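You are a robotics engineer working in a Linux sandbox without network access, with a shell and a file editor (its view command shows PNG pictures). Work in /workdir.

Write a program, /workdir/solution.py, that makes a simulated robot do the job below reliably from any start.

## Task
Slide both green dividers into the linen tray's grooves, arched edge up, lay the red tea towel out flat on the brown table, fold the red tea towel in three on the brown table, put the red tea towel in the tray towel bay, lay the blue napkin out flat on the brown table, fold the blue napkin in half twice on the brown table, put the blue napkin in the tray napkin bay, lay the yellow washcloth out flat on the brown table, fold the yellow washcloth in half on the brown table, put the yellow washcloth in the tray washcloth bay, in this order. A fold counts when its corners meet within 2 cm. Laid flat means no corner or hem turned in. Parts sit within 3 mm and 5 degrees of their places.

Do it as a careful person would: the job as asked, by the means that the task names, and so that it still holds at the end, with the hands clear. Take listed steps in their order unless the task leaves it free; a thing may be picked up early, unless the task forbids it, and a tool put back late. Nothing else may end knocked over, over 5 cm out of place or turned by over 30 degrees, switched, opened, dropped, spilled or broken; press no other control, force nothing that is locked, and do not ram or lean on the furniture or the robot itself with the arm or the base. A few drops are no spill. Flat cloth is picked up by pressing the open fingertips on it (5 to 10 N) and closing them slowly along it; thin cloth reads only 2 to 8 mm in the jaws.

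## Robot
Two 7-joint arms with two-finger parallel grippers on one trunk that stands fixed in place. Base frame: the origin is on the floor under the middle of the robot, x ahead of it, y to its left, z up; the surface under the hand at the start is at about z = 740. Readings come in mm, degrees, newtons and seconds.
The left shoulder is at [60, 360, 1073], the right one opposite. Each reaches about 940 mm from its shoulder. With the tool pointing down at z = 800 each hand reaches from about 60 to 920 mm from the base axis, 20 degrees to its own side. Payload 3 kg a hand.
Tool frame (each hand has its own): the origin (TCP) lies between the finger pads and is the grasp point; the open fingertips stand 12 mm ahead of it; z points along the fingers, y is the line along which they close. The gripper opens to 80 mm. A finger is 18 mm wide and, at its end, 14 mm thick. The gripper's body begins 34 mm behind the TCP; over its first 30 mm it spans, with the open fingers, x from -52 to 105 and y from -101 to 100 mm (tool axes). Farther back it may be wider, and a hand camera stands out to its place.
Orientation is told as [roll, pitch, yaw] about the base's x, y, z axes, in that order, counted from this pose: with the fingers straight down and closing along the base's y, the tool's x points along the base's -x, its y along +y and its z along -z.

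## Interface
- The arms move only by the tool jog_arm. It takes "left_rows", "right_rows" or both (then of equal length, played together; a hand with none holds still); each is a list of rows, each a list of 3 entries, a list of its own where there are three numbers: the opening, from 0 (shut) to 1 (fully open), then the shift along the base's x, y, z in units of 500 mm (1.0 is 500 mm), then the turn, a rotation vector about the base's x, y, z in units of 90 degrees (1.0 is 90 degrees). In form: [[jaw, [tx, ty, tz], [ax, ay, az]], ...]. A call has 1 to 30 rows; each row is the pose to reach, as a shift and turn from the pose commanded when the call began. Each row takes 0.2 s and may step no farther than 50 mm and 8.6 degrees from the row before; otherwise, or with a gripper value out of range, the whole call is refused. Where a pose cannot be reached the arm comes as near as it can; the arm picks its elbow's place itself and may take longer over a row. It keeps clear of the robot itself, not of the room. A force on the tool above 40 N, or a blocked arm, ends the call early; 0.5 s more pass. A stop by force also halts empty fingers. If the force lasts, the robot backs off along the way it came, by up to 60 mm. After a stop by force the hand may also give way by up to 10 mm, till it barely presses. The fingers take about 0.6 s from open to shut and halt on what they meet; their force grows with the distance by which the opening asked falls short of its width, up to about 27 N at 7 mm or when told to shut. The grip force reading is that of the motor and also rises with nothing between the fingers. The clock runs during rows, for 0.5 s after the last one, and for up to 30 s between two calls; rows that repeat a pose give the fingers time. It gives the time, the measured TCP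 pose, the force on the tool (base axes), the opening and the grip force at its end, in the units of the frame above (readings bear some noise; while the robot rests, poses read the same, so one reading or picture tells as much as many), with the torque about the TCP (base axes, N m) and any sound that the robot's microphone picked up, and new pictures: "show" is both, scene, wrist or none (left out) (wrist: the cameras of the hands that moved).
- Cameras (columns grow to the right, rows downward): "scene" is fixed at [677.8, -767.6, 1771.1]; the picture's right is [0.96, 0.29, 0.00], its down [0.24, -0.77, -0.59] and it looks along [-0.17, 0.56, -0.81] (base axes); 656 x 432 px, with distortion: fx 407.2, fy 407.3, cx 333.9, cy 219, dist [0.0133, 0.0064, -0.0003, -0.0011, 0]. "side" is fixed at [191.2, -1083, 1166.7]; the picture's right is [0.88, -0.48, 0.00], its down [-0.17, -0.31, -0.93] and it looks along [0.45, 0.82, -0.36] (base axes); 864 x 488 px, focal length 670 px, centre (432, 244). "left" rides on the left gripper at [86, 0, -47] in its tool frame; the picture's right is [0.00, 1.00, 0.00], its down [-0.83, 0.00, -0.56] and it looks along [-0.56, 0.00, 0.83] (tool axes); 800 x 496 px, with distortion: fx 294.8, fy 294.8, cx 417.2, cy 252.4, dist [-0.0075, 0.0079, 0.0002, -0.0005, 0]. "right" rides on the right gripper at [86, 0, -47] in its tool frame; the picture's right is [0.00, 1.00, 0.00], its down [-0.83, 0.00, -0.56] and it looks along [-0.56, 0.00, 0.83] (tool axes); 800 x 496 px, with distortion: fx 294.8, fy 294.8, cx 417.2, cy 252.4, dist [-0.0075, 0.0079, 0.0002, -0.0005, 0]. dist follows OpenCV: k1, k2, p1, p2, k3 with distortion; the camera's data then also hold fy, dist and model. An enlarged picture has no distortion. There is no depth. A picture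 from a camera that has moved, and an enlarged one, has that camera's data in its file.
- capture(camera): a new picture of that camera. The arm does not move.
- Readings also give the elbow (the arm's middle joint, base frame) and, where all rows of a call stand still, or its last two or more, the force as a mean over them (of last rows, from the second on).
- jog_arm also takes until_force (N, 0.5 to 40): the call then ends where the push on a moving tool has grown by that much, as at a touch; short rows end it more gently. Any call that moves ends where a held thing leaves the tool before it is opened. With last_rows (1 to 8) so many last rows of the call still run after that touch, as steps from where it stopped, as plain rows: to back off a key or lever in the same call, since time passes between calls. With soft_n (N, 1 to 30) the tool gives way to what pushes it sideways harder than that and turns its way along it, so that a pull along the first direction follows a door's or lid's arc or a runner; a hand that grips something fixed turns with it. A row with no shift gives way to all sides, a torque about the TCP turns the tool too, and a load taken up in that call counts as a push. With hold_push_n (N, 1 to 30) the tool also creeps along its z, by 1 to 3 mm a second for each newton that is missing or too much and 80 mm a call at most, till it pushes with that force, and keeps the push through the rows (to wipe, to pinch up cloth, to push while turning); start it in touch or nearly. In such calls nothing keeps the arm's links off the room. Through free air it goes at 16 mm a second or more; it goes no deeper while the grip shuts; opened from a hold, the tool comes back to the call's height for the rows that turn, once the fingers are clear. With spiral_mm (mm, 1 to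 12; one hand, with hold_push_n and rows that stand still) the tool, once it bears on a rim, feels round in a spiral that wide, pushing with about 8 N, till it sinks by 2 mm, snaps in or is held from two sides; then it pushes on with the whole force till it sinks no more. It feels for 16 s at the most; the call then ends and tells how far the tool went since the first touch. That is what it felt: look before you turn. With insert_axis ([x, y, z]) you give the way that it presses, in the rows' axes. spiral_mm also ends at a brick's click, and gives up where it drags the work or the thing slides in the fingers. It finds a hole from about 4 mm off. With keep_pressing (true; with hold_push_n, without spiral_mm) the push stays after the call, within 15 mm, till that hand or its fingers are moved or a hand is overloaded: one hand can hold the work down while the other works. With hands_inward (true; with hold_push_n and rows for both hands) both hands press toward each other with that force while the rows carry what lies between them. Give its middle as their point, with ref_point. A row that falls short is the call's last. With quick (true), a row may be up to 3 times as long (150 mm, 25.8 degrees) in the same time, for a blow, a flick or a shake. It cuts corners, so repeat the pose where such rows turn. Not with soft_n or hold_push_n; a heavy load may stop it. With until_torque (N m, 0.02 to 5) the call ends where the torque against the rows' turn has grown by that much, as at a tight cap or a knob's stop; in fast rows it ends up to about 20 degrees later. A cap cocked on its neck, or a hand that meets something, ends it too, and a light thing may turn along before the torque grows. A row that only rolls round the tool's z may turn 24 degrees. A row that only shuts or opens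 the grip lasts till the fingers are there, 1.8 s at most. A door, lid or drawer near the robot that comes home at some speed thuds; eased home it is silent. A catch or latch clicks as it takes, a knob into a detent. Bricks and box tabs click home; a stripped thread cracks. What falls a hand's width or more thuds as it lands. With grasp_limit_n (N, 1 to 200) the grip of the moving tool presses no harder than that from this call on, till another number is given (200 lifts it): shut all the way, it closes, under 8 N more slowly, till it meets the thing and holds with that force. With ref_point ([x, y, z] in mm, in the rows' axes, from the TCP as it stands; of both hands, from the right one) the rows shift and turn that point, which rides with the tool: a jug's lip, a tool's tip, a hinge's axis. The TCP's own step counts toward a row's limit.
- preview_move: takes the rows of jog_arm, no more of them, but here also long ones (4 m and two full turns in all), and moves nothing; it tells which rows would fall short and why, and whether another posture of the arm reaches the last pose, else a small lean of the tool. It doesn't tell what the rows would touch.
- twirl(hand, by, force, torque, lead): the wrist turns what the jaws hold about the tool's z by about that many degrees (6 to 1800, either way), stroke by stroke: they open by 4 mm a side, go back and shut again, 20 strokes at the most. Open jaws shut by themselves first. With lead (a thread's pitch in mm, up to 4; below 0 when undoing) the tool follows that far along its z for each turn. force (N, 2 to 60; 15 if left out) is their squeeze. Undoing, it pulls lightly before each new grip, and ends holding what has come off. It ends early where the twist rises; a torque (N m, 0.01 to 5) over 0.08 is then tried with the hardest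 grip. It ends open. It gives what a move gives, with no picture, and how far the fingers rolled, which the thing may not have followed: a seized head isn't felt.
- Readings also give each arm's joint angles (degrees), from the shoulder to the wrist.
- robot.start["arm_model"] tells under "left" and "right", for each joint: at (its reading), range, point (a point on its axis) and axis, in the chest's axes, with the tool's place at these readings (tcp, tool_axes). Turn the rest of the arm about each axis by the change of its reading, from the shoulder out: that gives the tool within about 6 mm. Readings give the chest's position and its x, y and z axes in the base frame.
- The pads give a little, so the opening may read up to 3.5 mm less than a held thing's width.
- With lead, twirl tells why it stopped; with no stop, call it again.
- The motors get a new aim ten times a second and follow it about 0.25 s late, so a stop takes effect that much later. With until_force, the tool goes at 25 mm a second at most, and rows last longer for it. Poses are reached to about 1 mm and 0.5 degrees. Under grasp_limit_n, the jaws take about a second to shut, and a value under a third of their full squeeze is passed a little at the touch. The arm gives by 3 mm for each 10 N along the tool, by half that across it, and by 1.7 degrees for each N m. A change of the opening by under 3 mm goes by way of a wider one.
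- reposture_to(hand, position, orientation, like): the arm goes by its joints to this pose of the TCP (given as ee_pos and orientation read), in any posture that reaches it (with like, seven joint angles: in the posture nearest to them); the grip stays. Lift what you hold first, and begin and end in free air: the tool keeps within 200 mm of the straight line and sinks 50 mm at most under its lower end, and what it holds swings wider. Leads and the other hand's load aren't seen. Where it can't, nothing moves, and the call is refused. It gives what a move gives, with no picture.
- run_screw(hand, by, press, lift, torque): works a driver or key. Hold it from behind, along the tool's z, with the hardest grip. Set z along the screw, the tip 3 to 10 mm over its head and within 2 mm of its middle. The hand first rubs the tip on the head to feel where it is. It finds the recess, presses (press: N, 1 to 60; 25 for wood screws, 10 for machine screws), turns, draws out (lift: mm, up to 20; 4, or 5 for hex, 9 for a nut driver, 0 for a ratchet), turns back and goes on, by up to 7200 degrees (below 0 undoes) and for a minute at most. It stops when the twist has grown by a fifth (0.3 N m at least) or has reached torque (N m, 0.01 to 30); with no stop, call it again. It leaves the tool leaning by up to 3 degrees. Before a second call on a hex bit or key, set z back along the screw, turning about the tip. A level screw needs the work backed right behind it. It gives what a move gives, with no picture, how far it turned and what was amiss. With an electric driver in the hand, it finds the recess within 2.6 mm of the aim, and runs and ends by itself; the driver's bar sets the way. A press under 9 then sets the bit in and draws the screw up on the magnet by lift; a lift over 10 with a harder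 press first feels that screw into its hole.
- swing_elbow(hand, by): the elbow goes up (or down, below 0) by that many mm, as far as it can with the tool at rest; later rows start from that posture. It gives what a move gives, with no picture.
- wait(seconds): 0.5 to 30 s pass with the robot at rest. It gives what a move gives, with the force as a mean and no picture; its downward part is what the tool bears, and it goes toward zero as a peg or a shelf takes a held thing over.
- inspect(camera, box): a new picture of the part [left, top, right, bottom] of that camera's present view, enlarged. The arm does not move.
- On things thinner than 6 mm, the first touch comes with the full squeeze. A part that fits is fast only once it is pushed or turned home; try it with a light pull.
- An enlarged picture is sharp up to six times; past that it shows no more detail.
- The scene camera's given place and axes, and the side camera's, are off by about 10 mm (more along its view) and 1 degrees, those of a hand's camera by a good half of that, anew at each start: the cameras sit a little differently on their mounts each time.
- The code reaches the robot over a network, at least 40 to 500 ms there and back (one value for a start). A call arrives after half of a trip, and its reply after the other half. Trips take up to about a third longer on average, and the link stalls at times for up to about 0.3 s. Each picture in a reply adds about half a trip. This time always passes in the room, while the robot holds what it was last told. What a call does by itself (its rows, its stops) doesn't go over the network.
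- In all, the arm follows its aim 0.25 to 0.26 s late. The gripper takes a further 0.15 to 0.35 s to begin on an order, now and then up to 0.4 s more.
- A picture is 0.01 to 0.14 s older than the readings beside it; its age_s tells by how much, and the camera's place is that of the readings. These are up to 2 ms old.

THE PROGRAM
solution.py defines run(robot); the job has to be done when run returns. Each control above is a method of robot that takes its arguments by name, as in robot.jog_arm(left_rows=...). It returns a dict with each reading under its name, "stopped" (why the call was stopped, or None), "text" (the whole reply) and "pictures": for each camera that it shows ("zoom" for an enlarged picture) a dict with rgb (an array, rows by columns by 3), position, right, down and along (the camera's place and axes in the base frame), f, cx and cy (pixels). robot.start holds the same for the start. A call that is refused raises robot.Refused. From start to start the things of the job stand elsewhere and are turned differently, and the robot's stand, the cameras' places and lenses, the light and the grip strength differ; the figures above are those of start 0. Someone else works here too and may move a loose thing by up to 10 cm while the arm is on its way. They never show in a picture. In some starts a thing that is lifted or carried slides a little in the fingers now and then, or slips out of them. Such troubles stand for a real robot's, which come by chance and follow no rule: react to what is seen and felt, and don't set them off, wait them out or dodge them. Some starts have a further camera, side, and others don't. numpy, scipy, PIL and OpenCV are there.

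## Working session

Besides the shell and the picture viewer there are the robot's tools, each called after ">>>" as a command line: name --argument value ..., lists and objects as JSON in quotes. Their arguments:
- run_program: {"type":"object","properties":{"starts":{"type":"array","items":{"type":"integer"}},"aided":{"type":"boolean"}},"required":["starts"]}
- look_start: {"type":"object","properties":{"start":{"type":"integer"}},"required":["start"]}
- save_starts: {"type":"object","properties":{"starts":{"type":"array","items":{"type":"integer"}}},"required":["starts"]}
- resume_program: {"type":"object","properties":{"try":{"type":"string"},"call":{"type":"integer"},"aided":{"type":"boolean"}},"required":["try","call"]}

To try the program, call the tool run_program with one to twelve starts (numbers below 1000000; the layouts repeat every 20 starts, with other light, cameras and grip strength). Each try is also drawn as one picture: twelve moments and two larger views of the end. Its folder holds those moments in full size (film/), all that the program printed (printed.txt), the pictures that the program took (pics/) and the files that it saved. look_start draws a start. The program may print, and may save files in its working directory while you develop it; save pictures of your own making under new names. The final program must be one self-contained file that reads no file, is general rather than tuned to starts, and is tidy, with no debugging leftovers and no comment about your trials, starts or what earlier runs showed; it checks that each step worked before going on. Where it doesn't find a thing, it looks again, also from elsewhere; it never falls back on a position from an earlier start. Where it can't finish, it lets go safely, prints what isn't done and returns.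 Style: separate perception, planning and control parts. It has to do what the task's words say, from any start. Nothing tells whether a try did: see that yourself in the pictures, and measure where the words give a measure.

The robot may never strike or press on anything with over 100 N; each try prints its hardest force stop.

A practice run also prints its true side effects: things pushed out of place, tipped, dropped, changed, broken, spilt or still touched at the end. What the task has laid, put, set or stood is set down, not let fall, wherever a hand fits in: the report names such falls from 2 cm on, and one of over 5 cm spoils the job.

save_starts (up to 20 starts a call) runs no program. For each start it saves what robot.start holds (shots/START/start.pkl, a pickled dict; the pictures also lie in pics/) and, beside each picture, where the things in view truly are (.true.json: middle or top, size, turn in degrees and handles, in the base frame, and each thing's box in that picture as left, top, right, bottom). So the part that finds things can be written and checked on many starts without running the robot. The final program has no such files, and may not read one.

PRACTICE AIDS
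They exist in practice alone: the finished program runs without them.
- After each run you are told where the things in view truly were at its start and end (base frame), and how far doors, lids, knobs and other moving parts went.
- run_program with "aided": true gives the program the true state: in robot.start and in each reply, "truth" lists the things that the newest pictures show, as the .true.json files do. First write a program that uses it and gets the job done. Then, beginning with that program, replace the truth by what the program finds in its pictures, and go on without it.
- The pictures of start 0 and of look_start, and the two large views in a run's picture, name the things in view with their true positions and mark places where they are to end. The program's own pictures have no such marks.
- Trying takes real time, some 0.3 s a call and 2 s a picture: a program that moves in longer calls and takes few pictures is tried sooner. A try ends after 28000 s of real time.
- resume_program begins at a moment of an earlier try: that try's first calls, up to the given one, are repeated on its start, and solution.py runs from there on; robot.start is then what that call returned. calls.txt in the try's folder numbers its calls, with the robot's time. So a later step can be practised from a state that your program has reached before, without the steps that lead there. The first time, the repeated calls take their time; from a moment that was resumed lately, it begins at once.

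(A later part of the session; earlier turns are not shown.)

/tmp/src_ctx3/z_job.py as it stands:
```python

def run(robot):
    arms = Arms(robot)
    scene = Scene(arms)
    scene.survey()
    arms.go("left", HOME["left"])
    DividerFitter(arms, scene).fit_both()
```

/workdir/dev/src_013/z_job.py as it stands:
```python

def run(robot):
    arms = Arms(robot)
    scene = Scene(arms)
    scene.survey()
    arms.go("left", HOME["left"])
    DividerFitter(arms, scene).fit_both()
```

```bash
cd /workdir; cat src/a_base.py src/j_cloth.py
```

```text
"""Fits the linen tray's two dividers, then spreads, folds and stows three cloths.

Lengths are in mm, angles in degrees, places in the robot's base frame. The parts:
geometry, perception (pictures to poses and outlines), planning (poses and outlines to
grasps and paths), control (the arms) and the job that ties them together.
"""
import itertools
import math
from collections import namedtuple

import cv2
import numpy as np
from scipy import ndimage
from scipy.optimize import least_squares
from scipy.spatial.transform import Rotation

# The robot.
HANDS = ("left", "right")
SHOULDER = {"left": (60.0, 360.0, 1073.0), "right": (60.0, -360.0, 1073.0)}
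UPPER_ARM, FOREARM = 326.6, 392.8
ARM_LENGTH, ARM_FOLDED = 719.0, 235.0  # shoulder to wrist, at the most and at the least
WRIST_BACK, WRIST_ASIDE = 207.0, 88.0  # the wrist, from the TCP
FINGERTIP = 12.3                       # ahead of the TCP
FULL_OPENING = 80.0
CAMERA_AT = np.array([86.0, 0.0, -47.0])
CAMERA_ALONG = np.array([-0.559, 0.0, 0.829])
NOMINAL_TABLE = 740.0

# The tray and its dividers.
TRAY_LENGTH, TRAY_WIDTH = 580.0, 313.0
TRAY_RIM, TRAY_FLOOR = 45.0, 8.0       # above the table
GROOVE_AT, RIB_OUTSIDE = 98.0, 12.4    # from the tray's middle, from the groove's middle
BAY_PITCH = 191.5
DIVIDER_THICK, DIVIDER_LENGTH, DIVIDER_HEIGHT = 10.0, 292.0, 52.0
ARCH_RUN, ARCH_RISE = 36.0, 15.0
REST_LENGTH, REST_WIDTH = 180.0, 80.0

# How the fingers shut on cloth: how far in from its border or a line the inner one starts, their
# opening, the inner one's share of the travel, the push on the table and how much lower the outer
# one stands. Layers gather together only while they slide on the table: so far the hand goes
# sideways for each millimetre that it shuts, and at least so wide a grip on all of them reads.
Nip = namedtuple("Nip", "bite opening drift press step slide least", defaults=(0, 0, 0))
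HEM_NIP, LINE_NIP = Nip(30, 40, 0, 7), Nip(20, 40, 0.5, 7)
PLIES_NIP = Nip(22, 44, 0.5, 7, 0, 1.75, 2.65)
SPINE_NIP, STACK_NIP = Nip(46, 54, 0.5, 9, 2.5, 1.5, 2.5), Nip(46, 50, 0.5, 9)

# The cloths, in the order of their bays. For a fold the cloth is pinched along the line at a share
# of its extent from the side that lies farthest along a way, and laid down along that way; it is
# then so many layers thick and so long along x and y. It is stowed by the side that lies farthest
# along its handle, and drawn into its bay along its lead.
Fold = namedtuple("Fold", "way share nip layers extent")
Cloth = namedtuple("Cloth", "name colour length width thick folds handle nip lead")
TOWEL = Cloth("red tea towel", "red", 420.0, 252.0, 1.3,
              (Fold((1, 0), 0.672, LINE_NIP, 3, (140, 252)),), (1, 0), SPINE_NIP, (-1, 0))
NAPKIN = Cloth("blue napkin", "blue", 290.0, 290.0, 0.9,
               (Fold((0, 1), 0.5, LINE_NIP, 2, (290, 145)), Fold((1, 0), 0.483, PLIES_NIP, 4, (145, 145))),
               (1, 0), SPINE_NIP, (0, -1))
WASHCLOTH = Cloth("yellow washcloth", "yellow", 260.0, 260.0, 3.1,
                  (Fold((1, 0), 0.5, LINE_NIP, 2, (134, 262)),), (0, 1), STACK_NIP, (0, 1))
CLOTHS = (TOWEL, NAPKIN, WASHCLOTH)


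class Unfinished(Exception):
    """A step could not be brought to its end."""


# ======================================================================================
# Geometry
# ======================================================================================

UP = np.array([0.0, 0.0, 1.0])
Pose = namedtuple("Pose", "at axes")


def vec(*values):
    return np.array(values, float)


def size(v):
    return float(np.linalg.norm(v))


def unit(v):
    return np.asarray(v, float) / max(size(v), 1e-9)


def lifted(xy, z):
    """The point or points with these x and y at height z."""
    xy = np.asarray(xy, float)[..., :2]
    return np.concatenate([xy, np.full(xy.shape[:-1] + (1,), float(z))], axis=-1)


def heading(v):
    return math.degrees(math.atan2(v[1], v[0]))


def toward(angle):
    return vec(math.cos(math.radians(angle)), math.sin(math.radians(angle)))


def left_of(v):
    return vec(-v[1], v[0])


def cross2(a, b):
    return a[..., 0] * b[..., 1] - a[..., 1] * b[..., 0]


def turn(axis, angle):
    return Rotation.from_rotvec(unit(axis) * math.radians(angle)).as_matrix()


def angle_of(rotation):
    return math.degrees(Rotation.from_matrix(rotation).magnitude())


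def tool(yaw=0.0, pitch=0.0, roll=0.0):
    """The tool's axes for an orientation as the robot tells it."""
    return (Rotation.from_euler("xyz", [roll, pitch, yaw], degrees=True).as_matrix()
            @ np.diag([-1.0, 1.0, -1.0]))


# ======================================================================================
# Control: handling cloth
# ======================================================================================

ASIDE = {"left": Pose(vec(330, 470, 1120), tool(-90)), "right": Pose(vec(400, -380, 1050), tool(60))}


class ClothHands:
    """The elementary moves on cloth: look, pinch, let go, trail, spread, turn over and lay in."""

    TAUT, STROKE = 8.0, 45.0

    def __init__(self, arms, scene):
        self.arms, self.scene, self.z = arms, scene, scene.table_z
        self.places, self.misses = {}, 0

    # Looking.

    def outline_in(self, view, cloth, around):
        plan = Plan(view, around, 430, self.z + cloth.thick + 1)
        x, y = np.moveaxis(plan.xy, -1, 0)
        area = (x > self.scene.near_x + 3) & (x < self.scene.near_x + 690) & (y < self.scene.wall_y - 4)
        mask = cloth_mask(plan, cloth.colour, area & (y > self.scene.tray.middle[1] + TRAY_WIDTH / 2 + 12),
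                          np.linalg.norm(plan.xy - self.scene.rest_at, axis=2) < 0.7 * REST_LENGTH)
        return None if mask is None else Outline(plan, mask)

    def view_of(self, spot, yaw=0):
        hand = "left" if spot[1] > -60 else "right"
        target = lifted((spot[0], min(spot[1], self.scene.wall_y - 190)), self.z)
        pose = viewpoint(target + 110 * lifted(toward(yaw), 0), 500, yaw, 24)
        if not feasible(hand, pose):
            pose = overhead(hand, target, 500, yaw, 20)
        self.clear_for([hand])
        return self.arms.view_from(hand, pose, 0.95)

    def look(self, cloth):
        """The cloth's whole outline, from above where it was last seen or put, or else elsewhere."""
        near = self.scene.near_x
        spot, others = self.places[cloth], [vec(near + 200, 100), vec(near + 380, 380), vec(near + 250, -200)]
        for attempt in range(7):
            outline = self.outline_in(self.view_of(spot, -90 * (attempt % 3 == 2)), cloth, spot)
            if outline and not outline.cut_off:
                self.places[cloth] = outline.centre
                return outline
            spot = outline.box().mean(0) if outline else others[attempt % 3]
        raise Unfinished(f"the {cloth.name} was not found")

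    def look_in_bay(self, cloth):
        """Measures the tray anew; the outline of the cloth if it lies in or on its bay, else None."""
        scene, index = self.scene, CLOTHS.index(cloth)
        self.clear_for(["right"])
        view = scene.view_tray(lambda tray: tray.bay(index), 300, 0.72)
        plan = Plan(view, scene.tray.bay(index), 200, self.z + TRAY_FLOOR + cloth.folds[-1].layers * cloth.thick + 5)
        mask = bay_mask(plan, cloth.colour, (abs(scene.tray.local(plan.xy)) < (TRAY_LENGTH / 2 + 10, 165)).all(-1))
        return None if mask is None else Outline(plan, mask)

    # Holding.

    def clear_for(self, hands):
        """Sends an idle hand out of the way."""
        for hand in HANDS:
            if hand not in hands and not self.arms.fly(hand, ASIDE[hand]):
                self.arms.go(hand, ASIDE[hand])

    def hover(self, grips):
        """Brings the hands over their pinches, a little apart and the farther one first."""
        middle = np.mean([grip.pose.at for grip in grips.values()], axis=0)
        poses = {hand: leaning(hand, Pose(grip.pose.at + 45 * unit(grip.pose.at - middle) + 130 * UP, grip.pose.axes))
                 for hand, grip in sorted(grips.items(), key=lambda item: -item[1].pose.at[0])}
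        for busy in (grips, ()):
            self.clear_for(busy)
            if all(self.arms.fly(hand, pose) for hand, pose in poses.items()):
                return True
        return False

    def holding(self, cloth, hands, least):
        return all(max(0.25 * cloth.thick + 0.7, least) < self.arms.width(hand) < 17 for hand in hands)

    def pinch(self, cloth, grips, nip=HEM_NIP, layers=1):
        """Presses the fingertips down and shuts them slowly; the grips as they then stand, or None."""
        arms, width, heights = self.arms, nip.opening, dict.fromkeys(grips, layers * cloth.thick + 9)

        def stage(placed, asked, above=0.0):
            return {hand: Step(*raised(closing_pose(grip, nip, placed), heights[hand] + above), asked)
                    for hand, grip in slid(grips, nip, placed).items()}

        def press(steps):
            done = arms.move(in_step(*itertools.starmap(stage, steps)), hold_push_n=nip.press, insert_axis=[0, 0, -1])
            heights.update({hand: arms.aim[hand].at[2] - closing_pose(grip, nip, min(map(arms.width, grips))).at[2]
                            for hand, grip in grips.items()})
            return done

        if not arms.move(in_step(stage(width, width, 41), stage(width, width)), step=36, hold=1):
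            return self.let_go(grips)
        steps = [(width, width)] * (9 if nip.slide else 4)
        for _ in range(6):
            if press(steps + closing_steps(nip, width)):
                break
            steps, width = [], min(map(arms.width, grips))
        if self.holding(cloth, grips, nip.least * (self.misses < 2)):
            self.misses = 0
            return slid(grips, nip, closing_steps(nip, width)[-1][0])
        self.misses += 1
        if nip.drift:
            # Opening under pressure draws the ridge flat again.
            press([*closing_steps(nip, nip.opening)[::-1], *[(nip.opening, nip.opening)] * 3])
        return self.let_go(grips, opening=max(nip.opening, 34))

    def let_go(self, hands, stroke=(0, 0), opening=34):
        """Opens the fingers and rises; a stroke first brushes flat the hem that stood between them."""
        arms = self.arms
        arms.move({hand: [Step(opening=opening)] for hand in hands})
        beyond = {hand: Pose(arms.aim[hand].at + (*stroke, 0), arms.aim[hand].axes) for hand in hands}
        self.mark("open", hands)
        arms.move({hand: [leaning(hand, pose), leaning(hand, raised(pose, 25))] for hand, pose in beyond.items()}, step=14)
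        arms.move({hand: [leaning(hand, raised(pose, 125))] for hand, pose in beyond.items()})

    def carry(self, cloth, grips, stages, **options):
        """Takes pinched cloth through stages; if that fails, what is still held is put back."""
        arms = self.arms

        def held():
            return [arms.width(hand) > 0.7 for hand in grips]

        if all(held()) and arms.move(in_step(*stages), **options) and all(held()):
            return True
        self.places[cloth] = np.mean([arms.aim[hand].at[:2] for hand in grips], axis=0)
        if any(held()):
            start, high = middle_of(grips), self.z + 0.65 * diagonal(cloth)
            above = {hand: leaning(hand, raised(arms.aim[hand], max(high - arms.aim[hand].at[2], 0))) for hand in grips}
            arms.move(in_step(above, carried(grips, start, high), carried(grips, start, self.z + 30)), step=40)
            self.places[cloth] = start
        self.let_go(grips)
        return False

    # Moves.

    def shift(self, cloth, grips, spot):
        """Lifts a heap of cloth and puts it down at a spot."""
        (hand, grip), = grips.items()
        if not (self.hover(grips) and self.pinch(cloth, grips)):
            return False
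        yaw, high = -90 if hand == "left" else 60, self.z + 0.7 * diagonal(cloth)
        path = [tip_pose(grip.pinch.at, high, tool(grip.yaw)), tip_pose(spot, high, tool(yaw)),
                tip_pose(spot, self.z + 25, tool(yaw))]
        if not self.carry(cloth, grips, [{hand: leaning(hand, pose)} for pose in path]):
            return False
        self.places[cloth] = spot
        self.let_go(grips)
        return True

    def trail(self, cloth, grips):
        """Lets the cloth hang from one pinch and draws it out along the table's near side."""
        (hand, grip), = grips.items()
        if not self.pinch(cloth, grips):
            return None
        length, way = diagonal(cloth), vec(0, 1 if hand == "left" else -1)
        middle = self.places[cloth] = vec(self.scene.near_x + 135, 90)
        end = middle + way * length / 2
        start = end - way * (length + 60)

        def at(xy, height, yaw=-135 * way[1]):
            return {hand: leaning(hand, tip_pose(xy, self.z + height, tool(yaw)))}

        if not (self.carry(cloth, grips, [at(grip.pinch.at, 0.7 * length, grip.yaw), at(start, length + 15)], hold=3)
                and self.carry(cloth, grips, [at(start + 60 * way, length - 35), at(end - 35 * way, 28), at(end, 9)],
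                               step=36)):
            return None
        self.let_go(grips)
        return {hand: end}

    def spread_stages(self, cloth, grips):
        """The poses that lift a cloth by two pinches, the middle of its laying place and its length there."""
        scene, (left, right) = self.scene, (grips[hand].pinch.at for hand in HANDS)
        span, bearing = size(left - right) + self.TAUT, 90 + (heading(left - right) + 90) % 360 - 180
        drop = cloth.length if span < 1.15 * cloth.width else cloth.width
        breadth = max(span + 14, cloth.width)
        place = vec(max(scene.near_x + 55, 345) + drop / 2,
                    min(scene.rest_y + 50 + breadth / 2, scene.wall_y - 240 - breadth / 2))
        eased = np.clip(bearing, 55, 125)
        swung = middle_of(grips) + abs(bearing - eased) / 70 * (vec(520, place[1]) - middle_of(grips))
        return [pair_steps(grips, middle_of(grips), self.z + 18, span, bearing),
                pair_steps(grips, swung, self.z + 90, span, eased),
                pair_steps(grips, swung, self.z + 0.6 * drop, span, (eased + 90) / 2),
                pair_steps(grips, vec(400, place[1]), self.z + drop + 10, span)], place, drop

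    def can_spread(self, cloth, grips):
        down = {hand: grip.pose for hand, grip in grips.items()}
        return self.hover(grips) and self.arms.can_move(in_step(down, *self.spread_stages(cloth, grips)[0]))

    def spread(self, cloth, grips, slack):
        """Lifts the cloth by two pinches, pulls them taut and draws it onto the table over its edge."""
        arms, (lift, place, drop) = self.arms, self.spread_stages(cloth, grips)
        hang, span = drop - BITE, lift[-1]["left"].at[1] - lift[-1]["right"].at[1]
        if not (self.pinch(cloth, grips) and self.carry(cloth, grips, lift, step=42)):
            return None
        if slack:
            arms.move(in_step(pair_steps(grips, vec(400, place[1]), self.z + drop + 10, span + slack)),
                      step=5, until_force=3)
            span = arms.pose("left").at[1] - arms.pose("right").at[1] - 2
        end = place[0] + drop / 2 - BITE
        lay = [pair_steps(grips, vec(x, place[1]), self.z + height, span) for x, height in
               (*drawing_path(self.scene.near_x, hang, hang - 48, end), (end, cloth.thick + 4))]
        if not self.carry(cloth, grips, lay, step=32):
            return None
        self.mark("laid", grips)
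        self.places[cloth] = place
        self.let_go(grips, (self.STROKE, 0), 24)
        return {hand: pose.at[:2] for hand, pose in lay[-1].items()}

    def drape(self, cloth, grips, fold, route):
        """Folds a pinched cloth: lets it hang from the hands and lays it down along a route."""
        swing, gathered = swing_to(grips, vec(*fold.way)), middle_of(grips) + fold.nip.bite * vec(*fold.way)
        lift = [carried(grips, gathered, self.z + height, 0, self.TAUT) for height in (22, 0.85 * route[0][1])]
        over = [carried(grips, gathered + share * (route[0][0] - gathered), self.z + route[0][1], share * swing, self.TAUT)
                for share in (0.25, 0.5, 0.75, 1)]
        lay = [carried(grips, spot, self.z + height, swing, self.TAUT) for spot, height in route]
        if not (self.carry(cloth, grips, lift, step=26) and self.carry(cloth, grips, over, step=26, hold=3)):
            return False
        self.mark("hang", grips)
        if not self.carry(cloth, grips, lay[1:], step=20):
            return False
        self.mark("laid", grips)
        way = unit(route[-1][0] - route[-2][0])
        self.places[cloth] = route[-1][0] - 50 * way
        self.let_go(grips, (fold.nip.opening / 2 + 6) * way, 24)
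        return True

    def lay_in(self, cloth, grips, depth):
        """Lets a pinched stack hang, draws its end over the wall of its bay and lays it in."""
        tray, start = self.scene.tray, middle_of(grips)
        inward = unit(sum(grip.pinch.inward for grip in grips.values()))
        axis, wall, top = ((tray.across, -150, TRAY_RIM) if cloth.lead[1]
                           else (tray.along, -92, TRAY_FLOOR + DIVIDER_HEIGHT))
        bay, way = tray.bay(CLOTHS.index(cloth)), axis * np.sign(axis @ cloth.lead)
        hang = depth - cloth.nip.bite
        end, clear = hang - depth / 2 + 3, TRAY_FLOOR + DIVIDER_HEIGHT + hang + 45

        def lifting(run, height):
            return carried(grips, start + run * inward, self.z + height, 0, self.TAUT)

        def laying(run, height):
            return carried(grips, bay + run * way, self.z + height, swing_to(grips, way), self.TAUT)

        if not self.carry(cloth, grips, [lifting(0, 24), lifting(0.3 * hang, 0.7 * hang),
                                         lifting(0.6 * hang, hang + 10), lifting(0.6 * hang, clear)], step=28):
            return False
        self.mark("hang", grips)
        if not (self.carry(cloth, grips, [laying(wall - 25, clear)], step=30, hold=2)
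                and self.carry(cloth, grips, [laying(wall - 25, top + hang - 22), laying(wall + 35, top + hang - 35),
                                              laying(end - 20, TRAY_FLOOR + 40), laying(end, TRAY_FLOOR + 16)], step=16)):
            return False
        self.mark("down", grips)
        self.let_go(grips, min(cloth.nip.bite - 10, -wall - 40 - end) * way, 22)
        return True

    def mark(self, what, hands):
        pass
```

```bash
cd /workdir; cat src/k_linen.py src/z_job.py
```

```text
# ======================================================================================
# Control: one cloth from heap to bay
# ======================================================================================

class Linen:
    """Spreads, folds and stows the cloths, judging each move by a new look."""

    PATIENCE = 4200

    def __init__(self, arms, scene):
        self.arms, self.scene, self.z = arms, scene, scene.table_z
        self.hands = ClothHands(arms, scene)
        self.waiting = list(CLOTHS)
        for cloth in CLOTHS:
            outline = self.hands.outline_in(scene.first_views["left"], cloth, SURVEY_AT["left"])
            self.hands.places[cloth] = outline.centre if outline else SURVEY_AT["left"][:2]

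    def make_room(self, cloth):
        """Moves the cloths that wait their turn to free spots along the wall."""
        scene, places = self.scene, self.hands.places
        for other in self.waiting:
            for _ in range(3):
                free = [spot for spot in (vec(scene.near_x + run, scene.wall_y - 135) for run in (430, 160))
                        if all(size(spot - places[one]) > 200 for one in self.waiting if one is not other)]
                if other is cloth or not free or places[other][1] > scene.wall_y - 185:
                    break
                grip = plan_grip("left", heap_pinch(self.hands.look(other), vec(1, 0)), self.z)
                if grip:
                    self.hands.shift(other, {"left": grip}, free[0])

    def put_away(self, cloth):
        """Takes a cloth from heap to bay, beginning anew whenever a step has left it out of shape."""
        for attempt in range(12):
            outline = self.flatten(cloth, shake=attempt > 0)
            for fold in cloth.folds:
                outline = outline and self.fold(cloth, outline, fold)
            if outline and self.stow(cloth, outline):
                self.waiting.remove(cloth)
                return
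        raise Unfinished(f"the {cloth.name} would not stay folded")

    def flatten(self, cloth, shake):
        """The outline of the cloth lying flat; to shake out old folds it is first drawn by its top layer."""
        laid, tried, leeway = None, [], 0
        for count in range(30):
            if self.arms.reading["t"] > self.PATIENCE:
                break
            self.make_room(cloth)
            outline = self.hands.look(cloth)
            moves = opening_moves(outline, cloth, laid, tried, 8 * (self.hands.misses % 3))
            if shake and not count:
                moves.insert(0, heap_move(outline))
            elif is_flat(outline, cloth, leeway):
                return outline
            # Creases that outlast several spreads keep a corner or hem from lying quite straight.
            leeway = min(leeway + 1.5 * (coverage(outline, cloth) > 0.95), 6)
            laid = self.open_out(cloth, outline, moves, laid, tried)
        raise Unfinished(f"the {cloth.name} would not lie flat")

    def open_out(self, cloth, outline, moves, laid, tried):
        """Makes the best move that the arms can manage; tells how it left the cloth."""
        hands = self.hands
        for move in moves:
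            if any(pinch.at[1] > self.scene.wall_y - 125 or (pinch.at - 50 * pinch.inward)[0] < self.scene.near_x
                   for pinch in move.pinches):
                continue
            if move.kind == "trail":
                grips = plan_single(move.pinches[0], self.z)
                if not (grips and hands.hover(grips)):
                    continue
                spots = hands.trail(cloth, grips)
            else:
                slack = 70 if move.kind == "slant" else 0 if coverage(outline, cloth) > 0.85 and min(move.beliefs) > 0.3 else 35
                grips = next((grips for grips in plan_pairs(move.pinches, self.z)
                              if hands.can_spread(cloth, grips)), None)
                if not grips:
                    continue
                spots = hands.spread(cloth, grips, slack)
            tried.append((move.kind, np.mean([pinch.at for pinch in move.pinches], axis=0), outline.area))
            if not spots:
                return laid if hands.misses else None
            beliefs = [next(belief for pinch, belief in zip(move.pinches, move.beliefs) if pinch is grip.pinch)
                       for grip in grips.values()]
            return Laid(move.kind, np.array([spots[hand] for hand in grips]), beliefs)
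        raise Unfinished(f"the {cloth.name} lies out of reach")

    def fold(self, cloth, outline, fold):
        """Makes a fold; the new outline, or None if the cloth has to be spread again."""
        sides = Frame(outline).sides
        for _ in range(3):
            self.make_fold(cloth, outline, fold)
            outline = self.hands.look(cloth)
            if is_folded(outline, fold):
                return outline
            if abs(Frame(outline).sides - sides).max() > 12 or Frame(outline).cut.max() > 12:
                break
        return None

    def make_fold(self, cloth, outline, fold):
        frame = Frame(outline, fold.way)
        route = fold_route(self.scene, fold, frame)
        options = [grips for grips in plan_pairs(line_pinches(outline, frame, fold), self.z)
                   if not fold.way[1] or grips["left"].pinch.at[0] > grips["right"].pinch.at[0]]
        grips = next(filter(self.hands.hover, options), None)
        grips = grips and self.hands.pinch(cloth, grips, fold.nip, fold.layers // 2)
        return grips and self.hands.drape(cloth, grips, fold, route)

    def stow(self, cloth, outline):
        """Puts a folded cloth in its bay; False if it is back on the table and has to be spread again."""
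        self.hands.look_in_bay(cloth)
        for _ in range(3):
            self.make_stow(cloth, outline)
            stowed = self.hands.look_in_bay(cloth)
            if stowed and is_folded(stowed, cloth.folds[-1]) and (
                    abs(self.scene.tray.local(stowed.points) - ((CLOTHS.index(cloth) - 1) * BAY_PITCH, 0)) < (97, 152)).all():
                return True
            if stowed:
                self.take_out(cloth, stowed)
                return False
            outline = self.hands.look(cloth)
            if not is_folded(outline, cloth.folds[-1]):
                break
        return False

    def take_out(self, cloth, outline):
        """Lifts a cloth from its bay, where the hand's body fits between the dividers, onto the table."""
        for _ in range(4):
            tray = self.scene.tray
            outward = tray.along * (1 if cloth is CLOTHS[-1] else -1)
            offset = outline.plan.xy - tray.bay(CLOTHS.index(cloth))
            allowed = (abs(offset @ outward + 26) < 9) & (abs(offset @ tray.across) < 95)
            grip = (outline.mask & allowed).any() and plan_grip(
                "right", heap_pinch(outline, tray.across, allowed), self.z + TRAY_FLOOR, outward)
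            if grip:
                self.hands.shift(cloth, {"right": grip}, vec(self.scene.near_x + 190, 100))
            outline = self.hands.look_in_bay(cloth)
            if not outline:
                return
        raise Unfinished(f"the {cloth.name} lies in the tray out of shape")

    def make_stow(self, cloth, outline):
        frame, deeper = Frame(outline, cloth.handle), cloth.nip.bite - BITE
        if frame.sides[2] > 200:
            options = plan_pairs(end_pinches(outline, *frame.tips[1:3], deeper), self.z)
        else:
            grip = plan_grip("right", middle_pinch(outline, *frame.tips[1:3], deeper), self.z, vec(-1, -1))
            options = [{"right": grip}] if grip else []
        grips = next(filter(self.hands.hover, options), None)
        grips = grips and self.hands.pinch(cloth, grips, cloth.nip, cloth.folds[-1].layers)
        return grips and self.hands.lay_in(cloth, grips, frame.sides[1::2].mean())


# ======================================================================================
# The job
# ======================================================================================

def run(robot):
    arms, left_to_do = Arms(robot), ["fit the dividers", *(f"fold and stow the {cloth.name}" for cloth in CLOTHS)]
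    try:
        scene = Scene(arms)
        scene.survey()
        arms.go("left", HOME["left"])
        DividerFitter(arms, scene).fit_both()
        left_to_do.pop(0)
        linen = Linen(arms, scene)
        for cloth in CLOTHS:
            linen.put_away(cloth)
            left_to_do.pop(0)
    except (Unfinished, robot.Refused) as trouble:
        print(f"Stopped: {trouble}. Not done: {'; '.join(left_to_do)}.")
```

```bash
cd /workdir; cat src/f_cloth_plan.py
```

```text
# ======================================================================================
# Planning: where to pinch a cloth
# ======================================================================================

# A pinch: where the inner pad stands on the cloth, and the way from the hem into the cloth.
Pinch = namedtuple("Pinch", "at inward")
# A way to open a cloth; for each pinch, the belief that it takes one of the cloth's corners.
Move = namedtuple("Move", "score kind pinches beliefs")
# What the last move left: where the pinched spots were let go, with those beliefs.
Laid = namedtuple("Laid", "kind spots beliefs")
BITE = HEM_NIP.bite


def diagonal(cloth):
    return math.hypot(cloth.length, cloth.width)


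def coverage(outline, cloth):
    return outline.area / (cloth.length * cloth.width)


def footing(outline, pinch):
    """The share of the inner fingertip that would stand on the cloth."""
    grid = np.array(list(itertools.product((1, 6, 11), (-7, -3, 0, 3, 7))))
    return outline.covers(pinch.at + grid @ np.array([pinch.inward, left_of(pinch.inward)])).mean()


def tip_pinch(outline, tip, deeper=0):
    """A pinch that closes along the middle line of a tip."""
    for bite in BITE + deeper + np.arange(2, 50, 4):
        pinch = Pinch(tip.at + bite * tip.inward, tip.inward)
        if footing(outline, pinch) > 0.9:
            break
    return pinch


def hem_pinch(outline, tip, sense, along, start=11, deeper=0):
    """A pinch across a hem that leaves a tip counter-clockwise (1) or clockwise (-1)."""
    for run, slant in sorted(itertools.product(range(start, start + 50, 4), (0, 25, 50)),
                             key=lambda option: option[0] + option[1] / 2):
        inward = toward(heading(along) + sense * (90 - slant))
        border = outline.points[(tip.index + sense * run) % len(outline.points)]
        pinch = Pinch(border + (BITE + deeper) * inward, inward)
        if footing(outline, pinch) > 0.85:
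            break
    return pinch


def end_pinches(outline, a, b, deeper=0):
    """Pinches at both ends of the hem that runs counter-clockwise from one tip to another."""
    along = unit(b.at - a.at)
    return hem_pinch(outline, a, 1, along, deeper=deeper), hem_pinch(outline, b, -1, -along, deeper=deeper)


def middle_pinch(outline, a, b, deeper):
    """A pinch across the border, halfway between two neighbouring corners."""
    arc, inward = outline.arc(a.index, b.index), left_of(unit(b.at - a.at))
    middle = arc[abs((arc - (a.at + b.at) / 2) @ left_of(inward)) < 12]
    return Pinch(middle.mean(0) + (BITE + deeper) * inward, inward)


def line_pinches(outline, frame, fold):
    """Pinches across both ends of a fold's line; the one that leads a slide stands on the spine there."""
    before, a, b, after = frame.corners
    first, last = a + fold.share * (before - a), b + fold.share * (after - b)
    along, offsets = unit(last - first), outline.points - first
    runs = offsets[abs(cross2(along, offsets)) < fold.nip.bite] @ along
    far = runs > size(last - first) / 2
    return [Pinch(first + run * along + fold.nip.bite * left_of(along), left_of(along))
            for run in (np.median(runs[~far]) + 13.5, np.median(runs[far]) - (10.5 if fold.nip.slide else 13.5))]


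def heap_pinch(outline, inward, allowed=True):
    """A pinch near the middle of a heap, with both fingers on it if there is room."""
    depth = ndimage.distance_transform_edt(outline.mask) * allowed
    spots = outline.plan.xy[depth >= min(25, depth.max())]
    return Pinch(spots[np.argmin(np.linalg.norm(spots - outline.centre, axis=1))] + 15 * inward, inward)


def hunches(outline, laid):
    """For each tip, the belief that it is a corner which comes from how the cloth was laid down."""
    beliefs = np.zeros(len(outline.tips))
    if laid and outline.tips:
        places = np.array([tip.at for tip in outline.tips])
        gaps = np.linalg.norm(places[:, None] - laid.spots, axis=2)
        # What hung lowest is a corner, and lies farthest from where the hands let go.
        hung = gaps[:, 0] if laid.kind == "trail" else -places[:, 0]
        beliefs[np.argmax(hung)] = 0.55
        for spot, belief, gap in zip(laid.spots, laid.beliefs, gaps.T):
            outermost = np.where(gap < 75, (places - spot) @ unit(spot - outline.centre), -99)
            if gap.min() < 75:
                beliefs[np.argmax(outermost)] = 0.8 * belief
    return beliefs


def hem_moves(outline, cloth, laid, deeper):
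    """Spreads by two tips that one of the cloth's own hems seems to join."""
    nearly_flat = coverage(outline, cloth) > 0.8
    for (a, hunch_a), (b, hunch_b) in itertools.permutations(zip(outline.tips, hunches(outline, laid)), 2):
        arc, span, way = outline.arc(a.index, b.index), size(b.at - a.at), unit(b.at - a.at)
        if not 170 < span < 1.06 * cloth.length or len(arc) > 1.5 * span:
            continue
        beliefs = (max(a.trueness * bell(1 - a.arms[1] @ way, 0.1), hunch_a),
                   max(b.trueness * bell(1 + b.arms[0] @ way, 0.1), hunch_b))
        straight = bell(np.quantile(abs(cross2(way, arc - a.at)), 0.75), 0.05 * span)
        sharp = min(1.0, (180 - max(a.angle, b.angle)) / 70)
        whole = max(bell(span / side - 0.99, 0.07) for side in (cloth.length, cloth.width))
        score = straight * sharp * (0.25 + 0.75 * max(beliefs)) * (0.3 + 0.3 * min(beliefs) + 0.4 * whole)
        if span > 1.15 * cloth.width:
            score *= 0 if nearly_flat else 0.6
        if laid and len(laid.spots) == 2 and all(min(size(tip.at - spot) for spot in laid.spots) < 75 for tip in (a, b)):
            score *= 0.7 if nearly_flat else 0
        handy = 1 - abs(way[0]) * (0.2 + np.clip(a.at[1] - 150, 0, 200) / 800)
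        yield Move(score * handy, "hem", end_pinches(outline, a, b, deeper), beliefs)


def straight_run(outline, tip, sense):
    """How far the border keeps its direction from a tip on."""
    points = outline.points[(tip.index + sense * np.arange(160)) % len(outline.points)]
    return int(np.argmax(np.r_[abs(cross2(tip.arms[sense > 0], points - tip.at)) > 10, True]))


def slant_moves(outline, cloth, laid, deeper):
    """A spread by both ends of a drawn-out cloth; a square's off its diagonal, to part its corners."""
    if not laid or laid.kind != "trail" or len(outline.tips) < 2:
        return
    ends = max(itertools.combinations(zip(outline.tips, hunches(outline, laid)), 2),
               key=lambda pair: size(pair[0][0].at - pair[1][0].at))
    (a, hunch_a), (b, hunch_b) = sorted(ends, key=lambda end: -end[0].angle if end[0].angle < 105 else 0)[::-1]
    if size(a.at - b.at) < 0.68 * diagonal(cloth):
        return
    second, belief = tip_pinch(outline, b, deeper), max(b.trueness, hunch_b)
    if cloth.length == cloth.width:
        sense = max((-1, 1), key=lambda s: straight_run(outline, b, s) * abs(cross2(unit(a.at - b.at), b.arms[s > 0])))
        start = int(np.clip(straight_run(outline, b, sense) - 20, 55, 110))
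        second, belief = hem_pinch(outline, b, sense, b.arms[sense > 0], start, deeper), 0
    yield Move(0.33, "slant", (tip_pinch(outline, a, deeper), second), (max(a.trueness, hunch_a), belief))


def trail_moves(outline, cloth, laid, deeper):
    """Draws by one tip, best a corner that stands far out."""
    for tip, hunch in zip(outline.tips, hunches(outline, laid)):
        belief = max(tip.trueness, hunch)
        score = 0.08 + 0.07 * belief + 0.04 * size(tip.at - outline.centre) / 200
        yield Move(score / (3 if coverage(outline, cloth) > 0.8 else 1), "trail",
                   (tip_pinch(outline, tip, deeper),), (belief,))


def heap_move(outline):
    return Move(0.02, "trail", (heap_pinch(outline, vec(1, 0)),), (0,))


def opening_moves(outline, cloth, laid, tried, deeper):
    """All ways to open a cloth further, the best first; what was tried on a like shape counts less."""
    def worth(move):
        middle = np.mean([pinch.at for pinch in move.pinches], axis=0)
        return move.score * 0.5 ** sum(
            kind == move.kind and size(spot - middle) < 35 and abs(area / outline.area - 1) < 0.12
            for kind, spot, area in tried)

    moves = [move for kind in (hem_moves, slant_moves, trail_moves) for move in kind(outline, cloth, laid, deeper)
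             if move.score > 0.01 and all(footing(outline, pinch) > 0.6 for pinch in move.pinches)]
    return sorted([*moves, heap_move(outline)], key=worth, reverse=True)


# ======================================================================================
# Planning: the hands' poses and paths for cloth
# ======================================================================================

# A hand's way to make a pinch: its yaw, its axes while it carries and its pose while it shuts.
Grip = namedtuple("Grip", "pinch yaw axes pose")


def tip_pose(xy, z, axes):
    """The tool pose that has the fingertips at this place."""
    return Pose(lifted(xy, z) - FINGERTIP * axes[:, 2], axes)


def tipped(way, angle):
    """The turn that leans a gripper's body toward a level direction."""
    return turn(lifted(left_of(way), 0), angle)


def leaning(hand, pose, most=50):
    """The pose with the fingers slanted from or toward the shoulder as far as reach demands."""
    axis = np.cross(lifted(pose.at - SHOULDER[hand], 0), UP) * np.sign(stretch(hand, pose) - ARM_LENGTH / 2)
    for angle in range(0, most + 1, 2):
        leant = Pose(pose.at, turn(axis, angle) @ pose.axes)
        if not cramped(hand, leant) and reach_margin(hand, leant) > 15:
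            break
    return leant


def plan_grip(hand, pinch, z, outward=None, splay=0):
    """How a hand can make a pinch at height z, its camera and its splay outward if given; or None."""
    options = []
    for yaw, lean in itertools.product(heading(pinch.inward) + vec(90, -90), (0, 4, -4, 8, -8, 16, -16)):
        side = 0 if outward is None else toward(yaw) @ outward
        axes = tipped(toward(yaw) * np.sign(side), splay) @ tool(yaw) if splay else tool(yaw)
        leant = turn(lifted(pinch.inward, 0), lean) @ axes
        pose = tip_pose(pinch.at, z + 7 * size(leant[:2, 2]), leant)
        if feasible(hand, pose) and reach_margin(hand, pose) > 14 and size(leant[:2, 2]) < 0.3 and (
                not splay or pose.axes[:2, 2] @ outward < -0.13):
            options.append((abs(lean) / 8 + abs(twist(hand, pose)) / 200 + 4 * side, Grip(pinch, yaw, axes, pose)))
    return min(options, key=lambda option: option[0])[1] if options else None


def plan_single(pinch, z):
    """The grip of the hand that reaches a pinch better, by that hand's name; or None."""
    grips = {hand: plan_grip(hand, pinch, z) for hand in HANDS}
    hand = max(filter(grips.get, HANDS), key=lambda hand: reach_margin(hand, grips[hand].pose), default=None)
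    return hand and {hand: grips[hand]}


def body_extent(yaw, way):
    """How far an upright gripper's body reaches from its fingers in this direction."""
    ahead = toward(yaw) @ way
    return max(52 * ahead, -105 * ahead) + 101 * abs(cross2(toward(yaw), way))


def plan_pairs(pinches, z):
    """The ways to share two pinches between the hands, those that need the least swing first."""
    options = []
    for left, right in (pinches, pinches[::-1]):
        way, span = unit(left.at - right.at), size(left.at - right.at)
        splay = 12 * (span < 150)
        grips = {"left": plan_grip("left", left, z, way, splay), "right": plan_grip("right", right, z, -way, splay)}
        if way[1] > -0.25 and all(grips.values()) and span + 2 * splay > 20 + (
                body_extent(grips["left"].yaw, -way) + body_extent(grips["right"].yaw, way)):
            options.append((-way[1], grips))
    return [grips for _, grips in sorted(options, key=lambda option: option[0])]


def middle_of(grips):
    return np.mean([grip.pinch.at for grip in grips.values()], axis=0)


def carried(grips, middle, z, swing=0.0, wider=0.0):
    """The hands' poses with the middle of their pinches at a place, swung about it and pulled wider.

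    Hands that stand close together gain room near the robot by slanting alike, not each its own way.
    """
    rotation = turn(UP, swing)
    arms = {hand: rotation[:2, :2] @ (grip.pinch.at - middle_of(grips)) for hand, grip in grips.items()}
    close = 0 < max(map(size, arms.values())) < 80
    for slant in range(0, 34 if close else 1, 3):
        poses = {hand: tip_pose(middle + arm + unit(arm) * wider / 2, z, tipped(vec(1, 0), slant) @ rotation @ grips[hand].axes)
                 for hand, arm in arms.items()}
        if not any(cramped(hand, pose) for hand, pose in poses.items()):
            break
    return {hand: leaning(hand, pose) for hand, pose in poses.items()}


def pair_steps(grips, middle, z, span, bearing=90.0):
    """Both hands' poses with their line, right to left, at this bearing."""
    swing = bearing - heading(grips["left"].pinch.at - grips["right"].pinch.at)
    return {hand: leaning(hand, tip_pose(middle + sign * span / 2 * toward(bearing), z, tool(grips[hand].yaw + swing)))
            for hand, sign in zip(HANDS, (1, -1))}


def in_step(*stages):
    """Paths for the hands from a list of poses that they are to pass together."""
    return {hand: [stage[hand] for stage in stages] for hand in stages[0]}


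def drawing_path(edge, hang, level, end):
    """Places along x, with heights, that draw hanging cloth over the table's edge and on to an end.

    The fingertips first sink to a level beside the table, so that the hem trails and can't turn under.
    """
    beside = max(edge - 50, 212)
    return [(beside, hang + 30), (beside, level), (edge + 35, level),
            (min(edge + 10 + level, end - 20), 28), (end - 20, 28)]


def fold_route(scene, fold, frame):
    """Places and heights for the middle of the fingertips that lay a cloth down folded."""
    held, extent = fold.nip.opening / 2, frame.sides[1::2].mean()
    long, short = fold.share * extent - held, (1 - fold.share) * extent - held
    if fold.way[1]:
        run, landing = 1.3 * long + 40, vec(scene.near_x + 255, scene.wall_y - 385)
        return [(landing - (0, back), height) for back, height in
                ((run, long + 20), (run, long + 6), (run - 35, long - 18), (30, 28), (0, 9))]
    hem = max(scene.near_x + 45, 330)
    if long < short + 30:
        path = [*drawing_path(scene.near_x, long, long - 42, hem + long), (hem + long, 11)]
        return [(vec(x, 0), height) for x, height in path]
    arm = (long - held) / 2
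    over = [(hem + held + arm * (1 + ahead), arm * height) for ahead, height in
            ((0.62, 0.6), (0.3, 0.88), (0, 1.02), (-0.33, 0.94), (-0.67, 0.72), (-0.95, 0.35), (-1.11, 0.09))]
    path = [*drawing_path(scene.near_x, long, short + 15, hem + long - 8), (hem + long - 8, 16), *over]
    return [(vec(x, scene.rest_y + 50 + frame.sides[2] / 2), height) for x, height in path]


def swing_to(grips, way):
    """The least turn that makes the pinched side of a hanging cloth lead along a way."""
    swing = (heading(-way) - heading(sum(grip.pinch.inward for grip in grips.values())) + 180) % 360 - 180
    return swing if abs(swing) < 135 else swing - math.copysign(180, swing)


def closing_steps(nip, width):
    """For each row of a pinch from this width on, the opening that the tool is placed for and the one asked."""
    if nip.slide:
        steps = np.linspace(width, -8, math.ceil(width / 4) + 3)[1:]
        return [(placed, placed if placed > 5 else 0) for placed in (*steps, -8)]
    widths = [*np.arange(width, 7, -max(5, width / 9)), 0]
    return [(after, asked) for before, after in zip(widths, widths[1:]) for asked in (before, after)] + [(0, 0)]


def slid(grips, nip, opening):
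    """The grips as far along their ridge as they have slid when the fingers have shut to this opening."""
    ridge = left_of(unit(sum(grip.pinch.inward for grip in grips.values())))
    shift = math.copysign(nip.slide * (nip.opening - opening), ridge.sum()) * ridge
    return {hand: grip._replace(pinch=Pinch(grip.pinch.at + shift, grip.pinch.inward),
                                pose=Pose(grip.pose.at + lifted(shift, 0), grip.pose.axes))
            for hand, grip in grips.items()}


def closing_pose(grip, nip, opening):
    """The tool's pose when the fingers have shut to this opening."""
    inward, opening = lifted(grip.pinch.inward, 0), max(opening, 3)
    slant = tipped(-grip.pinch.inward, math.degrees(math.asin(nip.step / (max(opening, 18) + 14))))
    pad = grip.pose.at + FINGERTIP * grip.pose.axes[:, 2] - inward * nip.drift * (nip.opening - opening)
    return tip_pose(pad - inward * opening / 2, pad[2] - (slant @ inward)[2] * opening / 2, slant @ grip.pose.axes)
```

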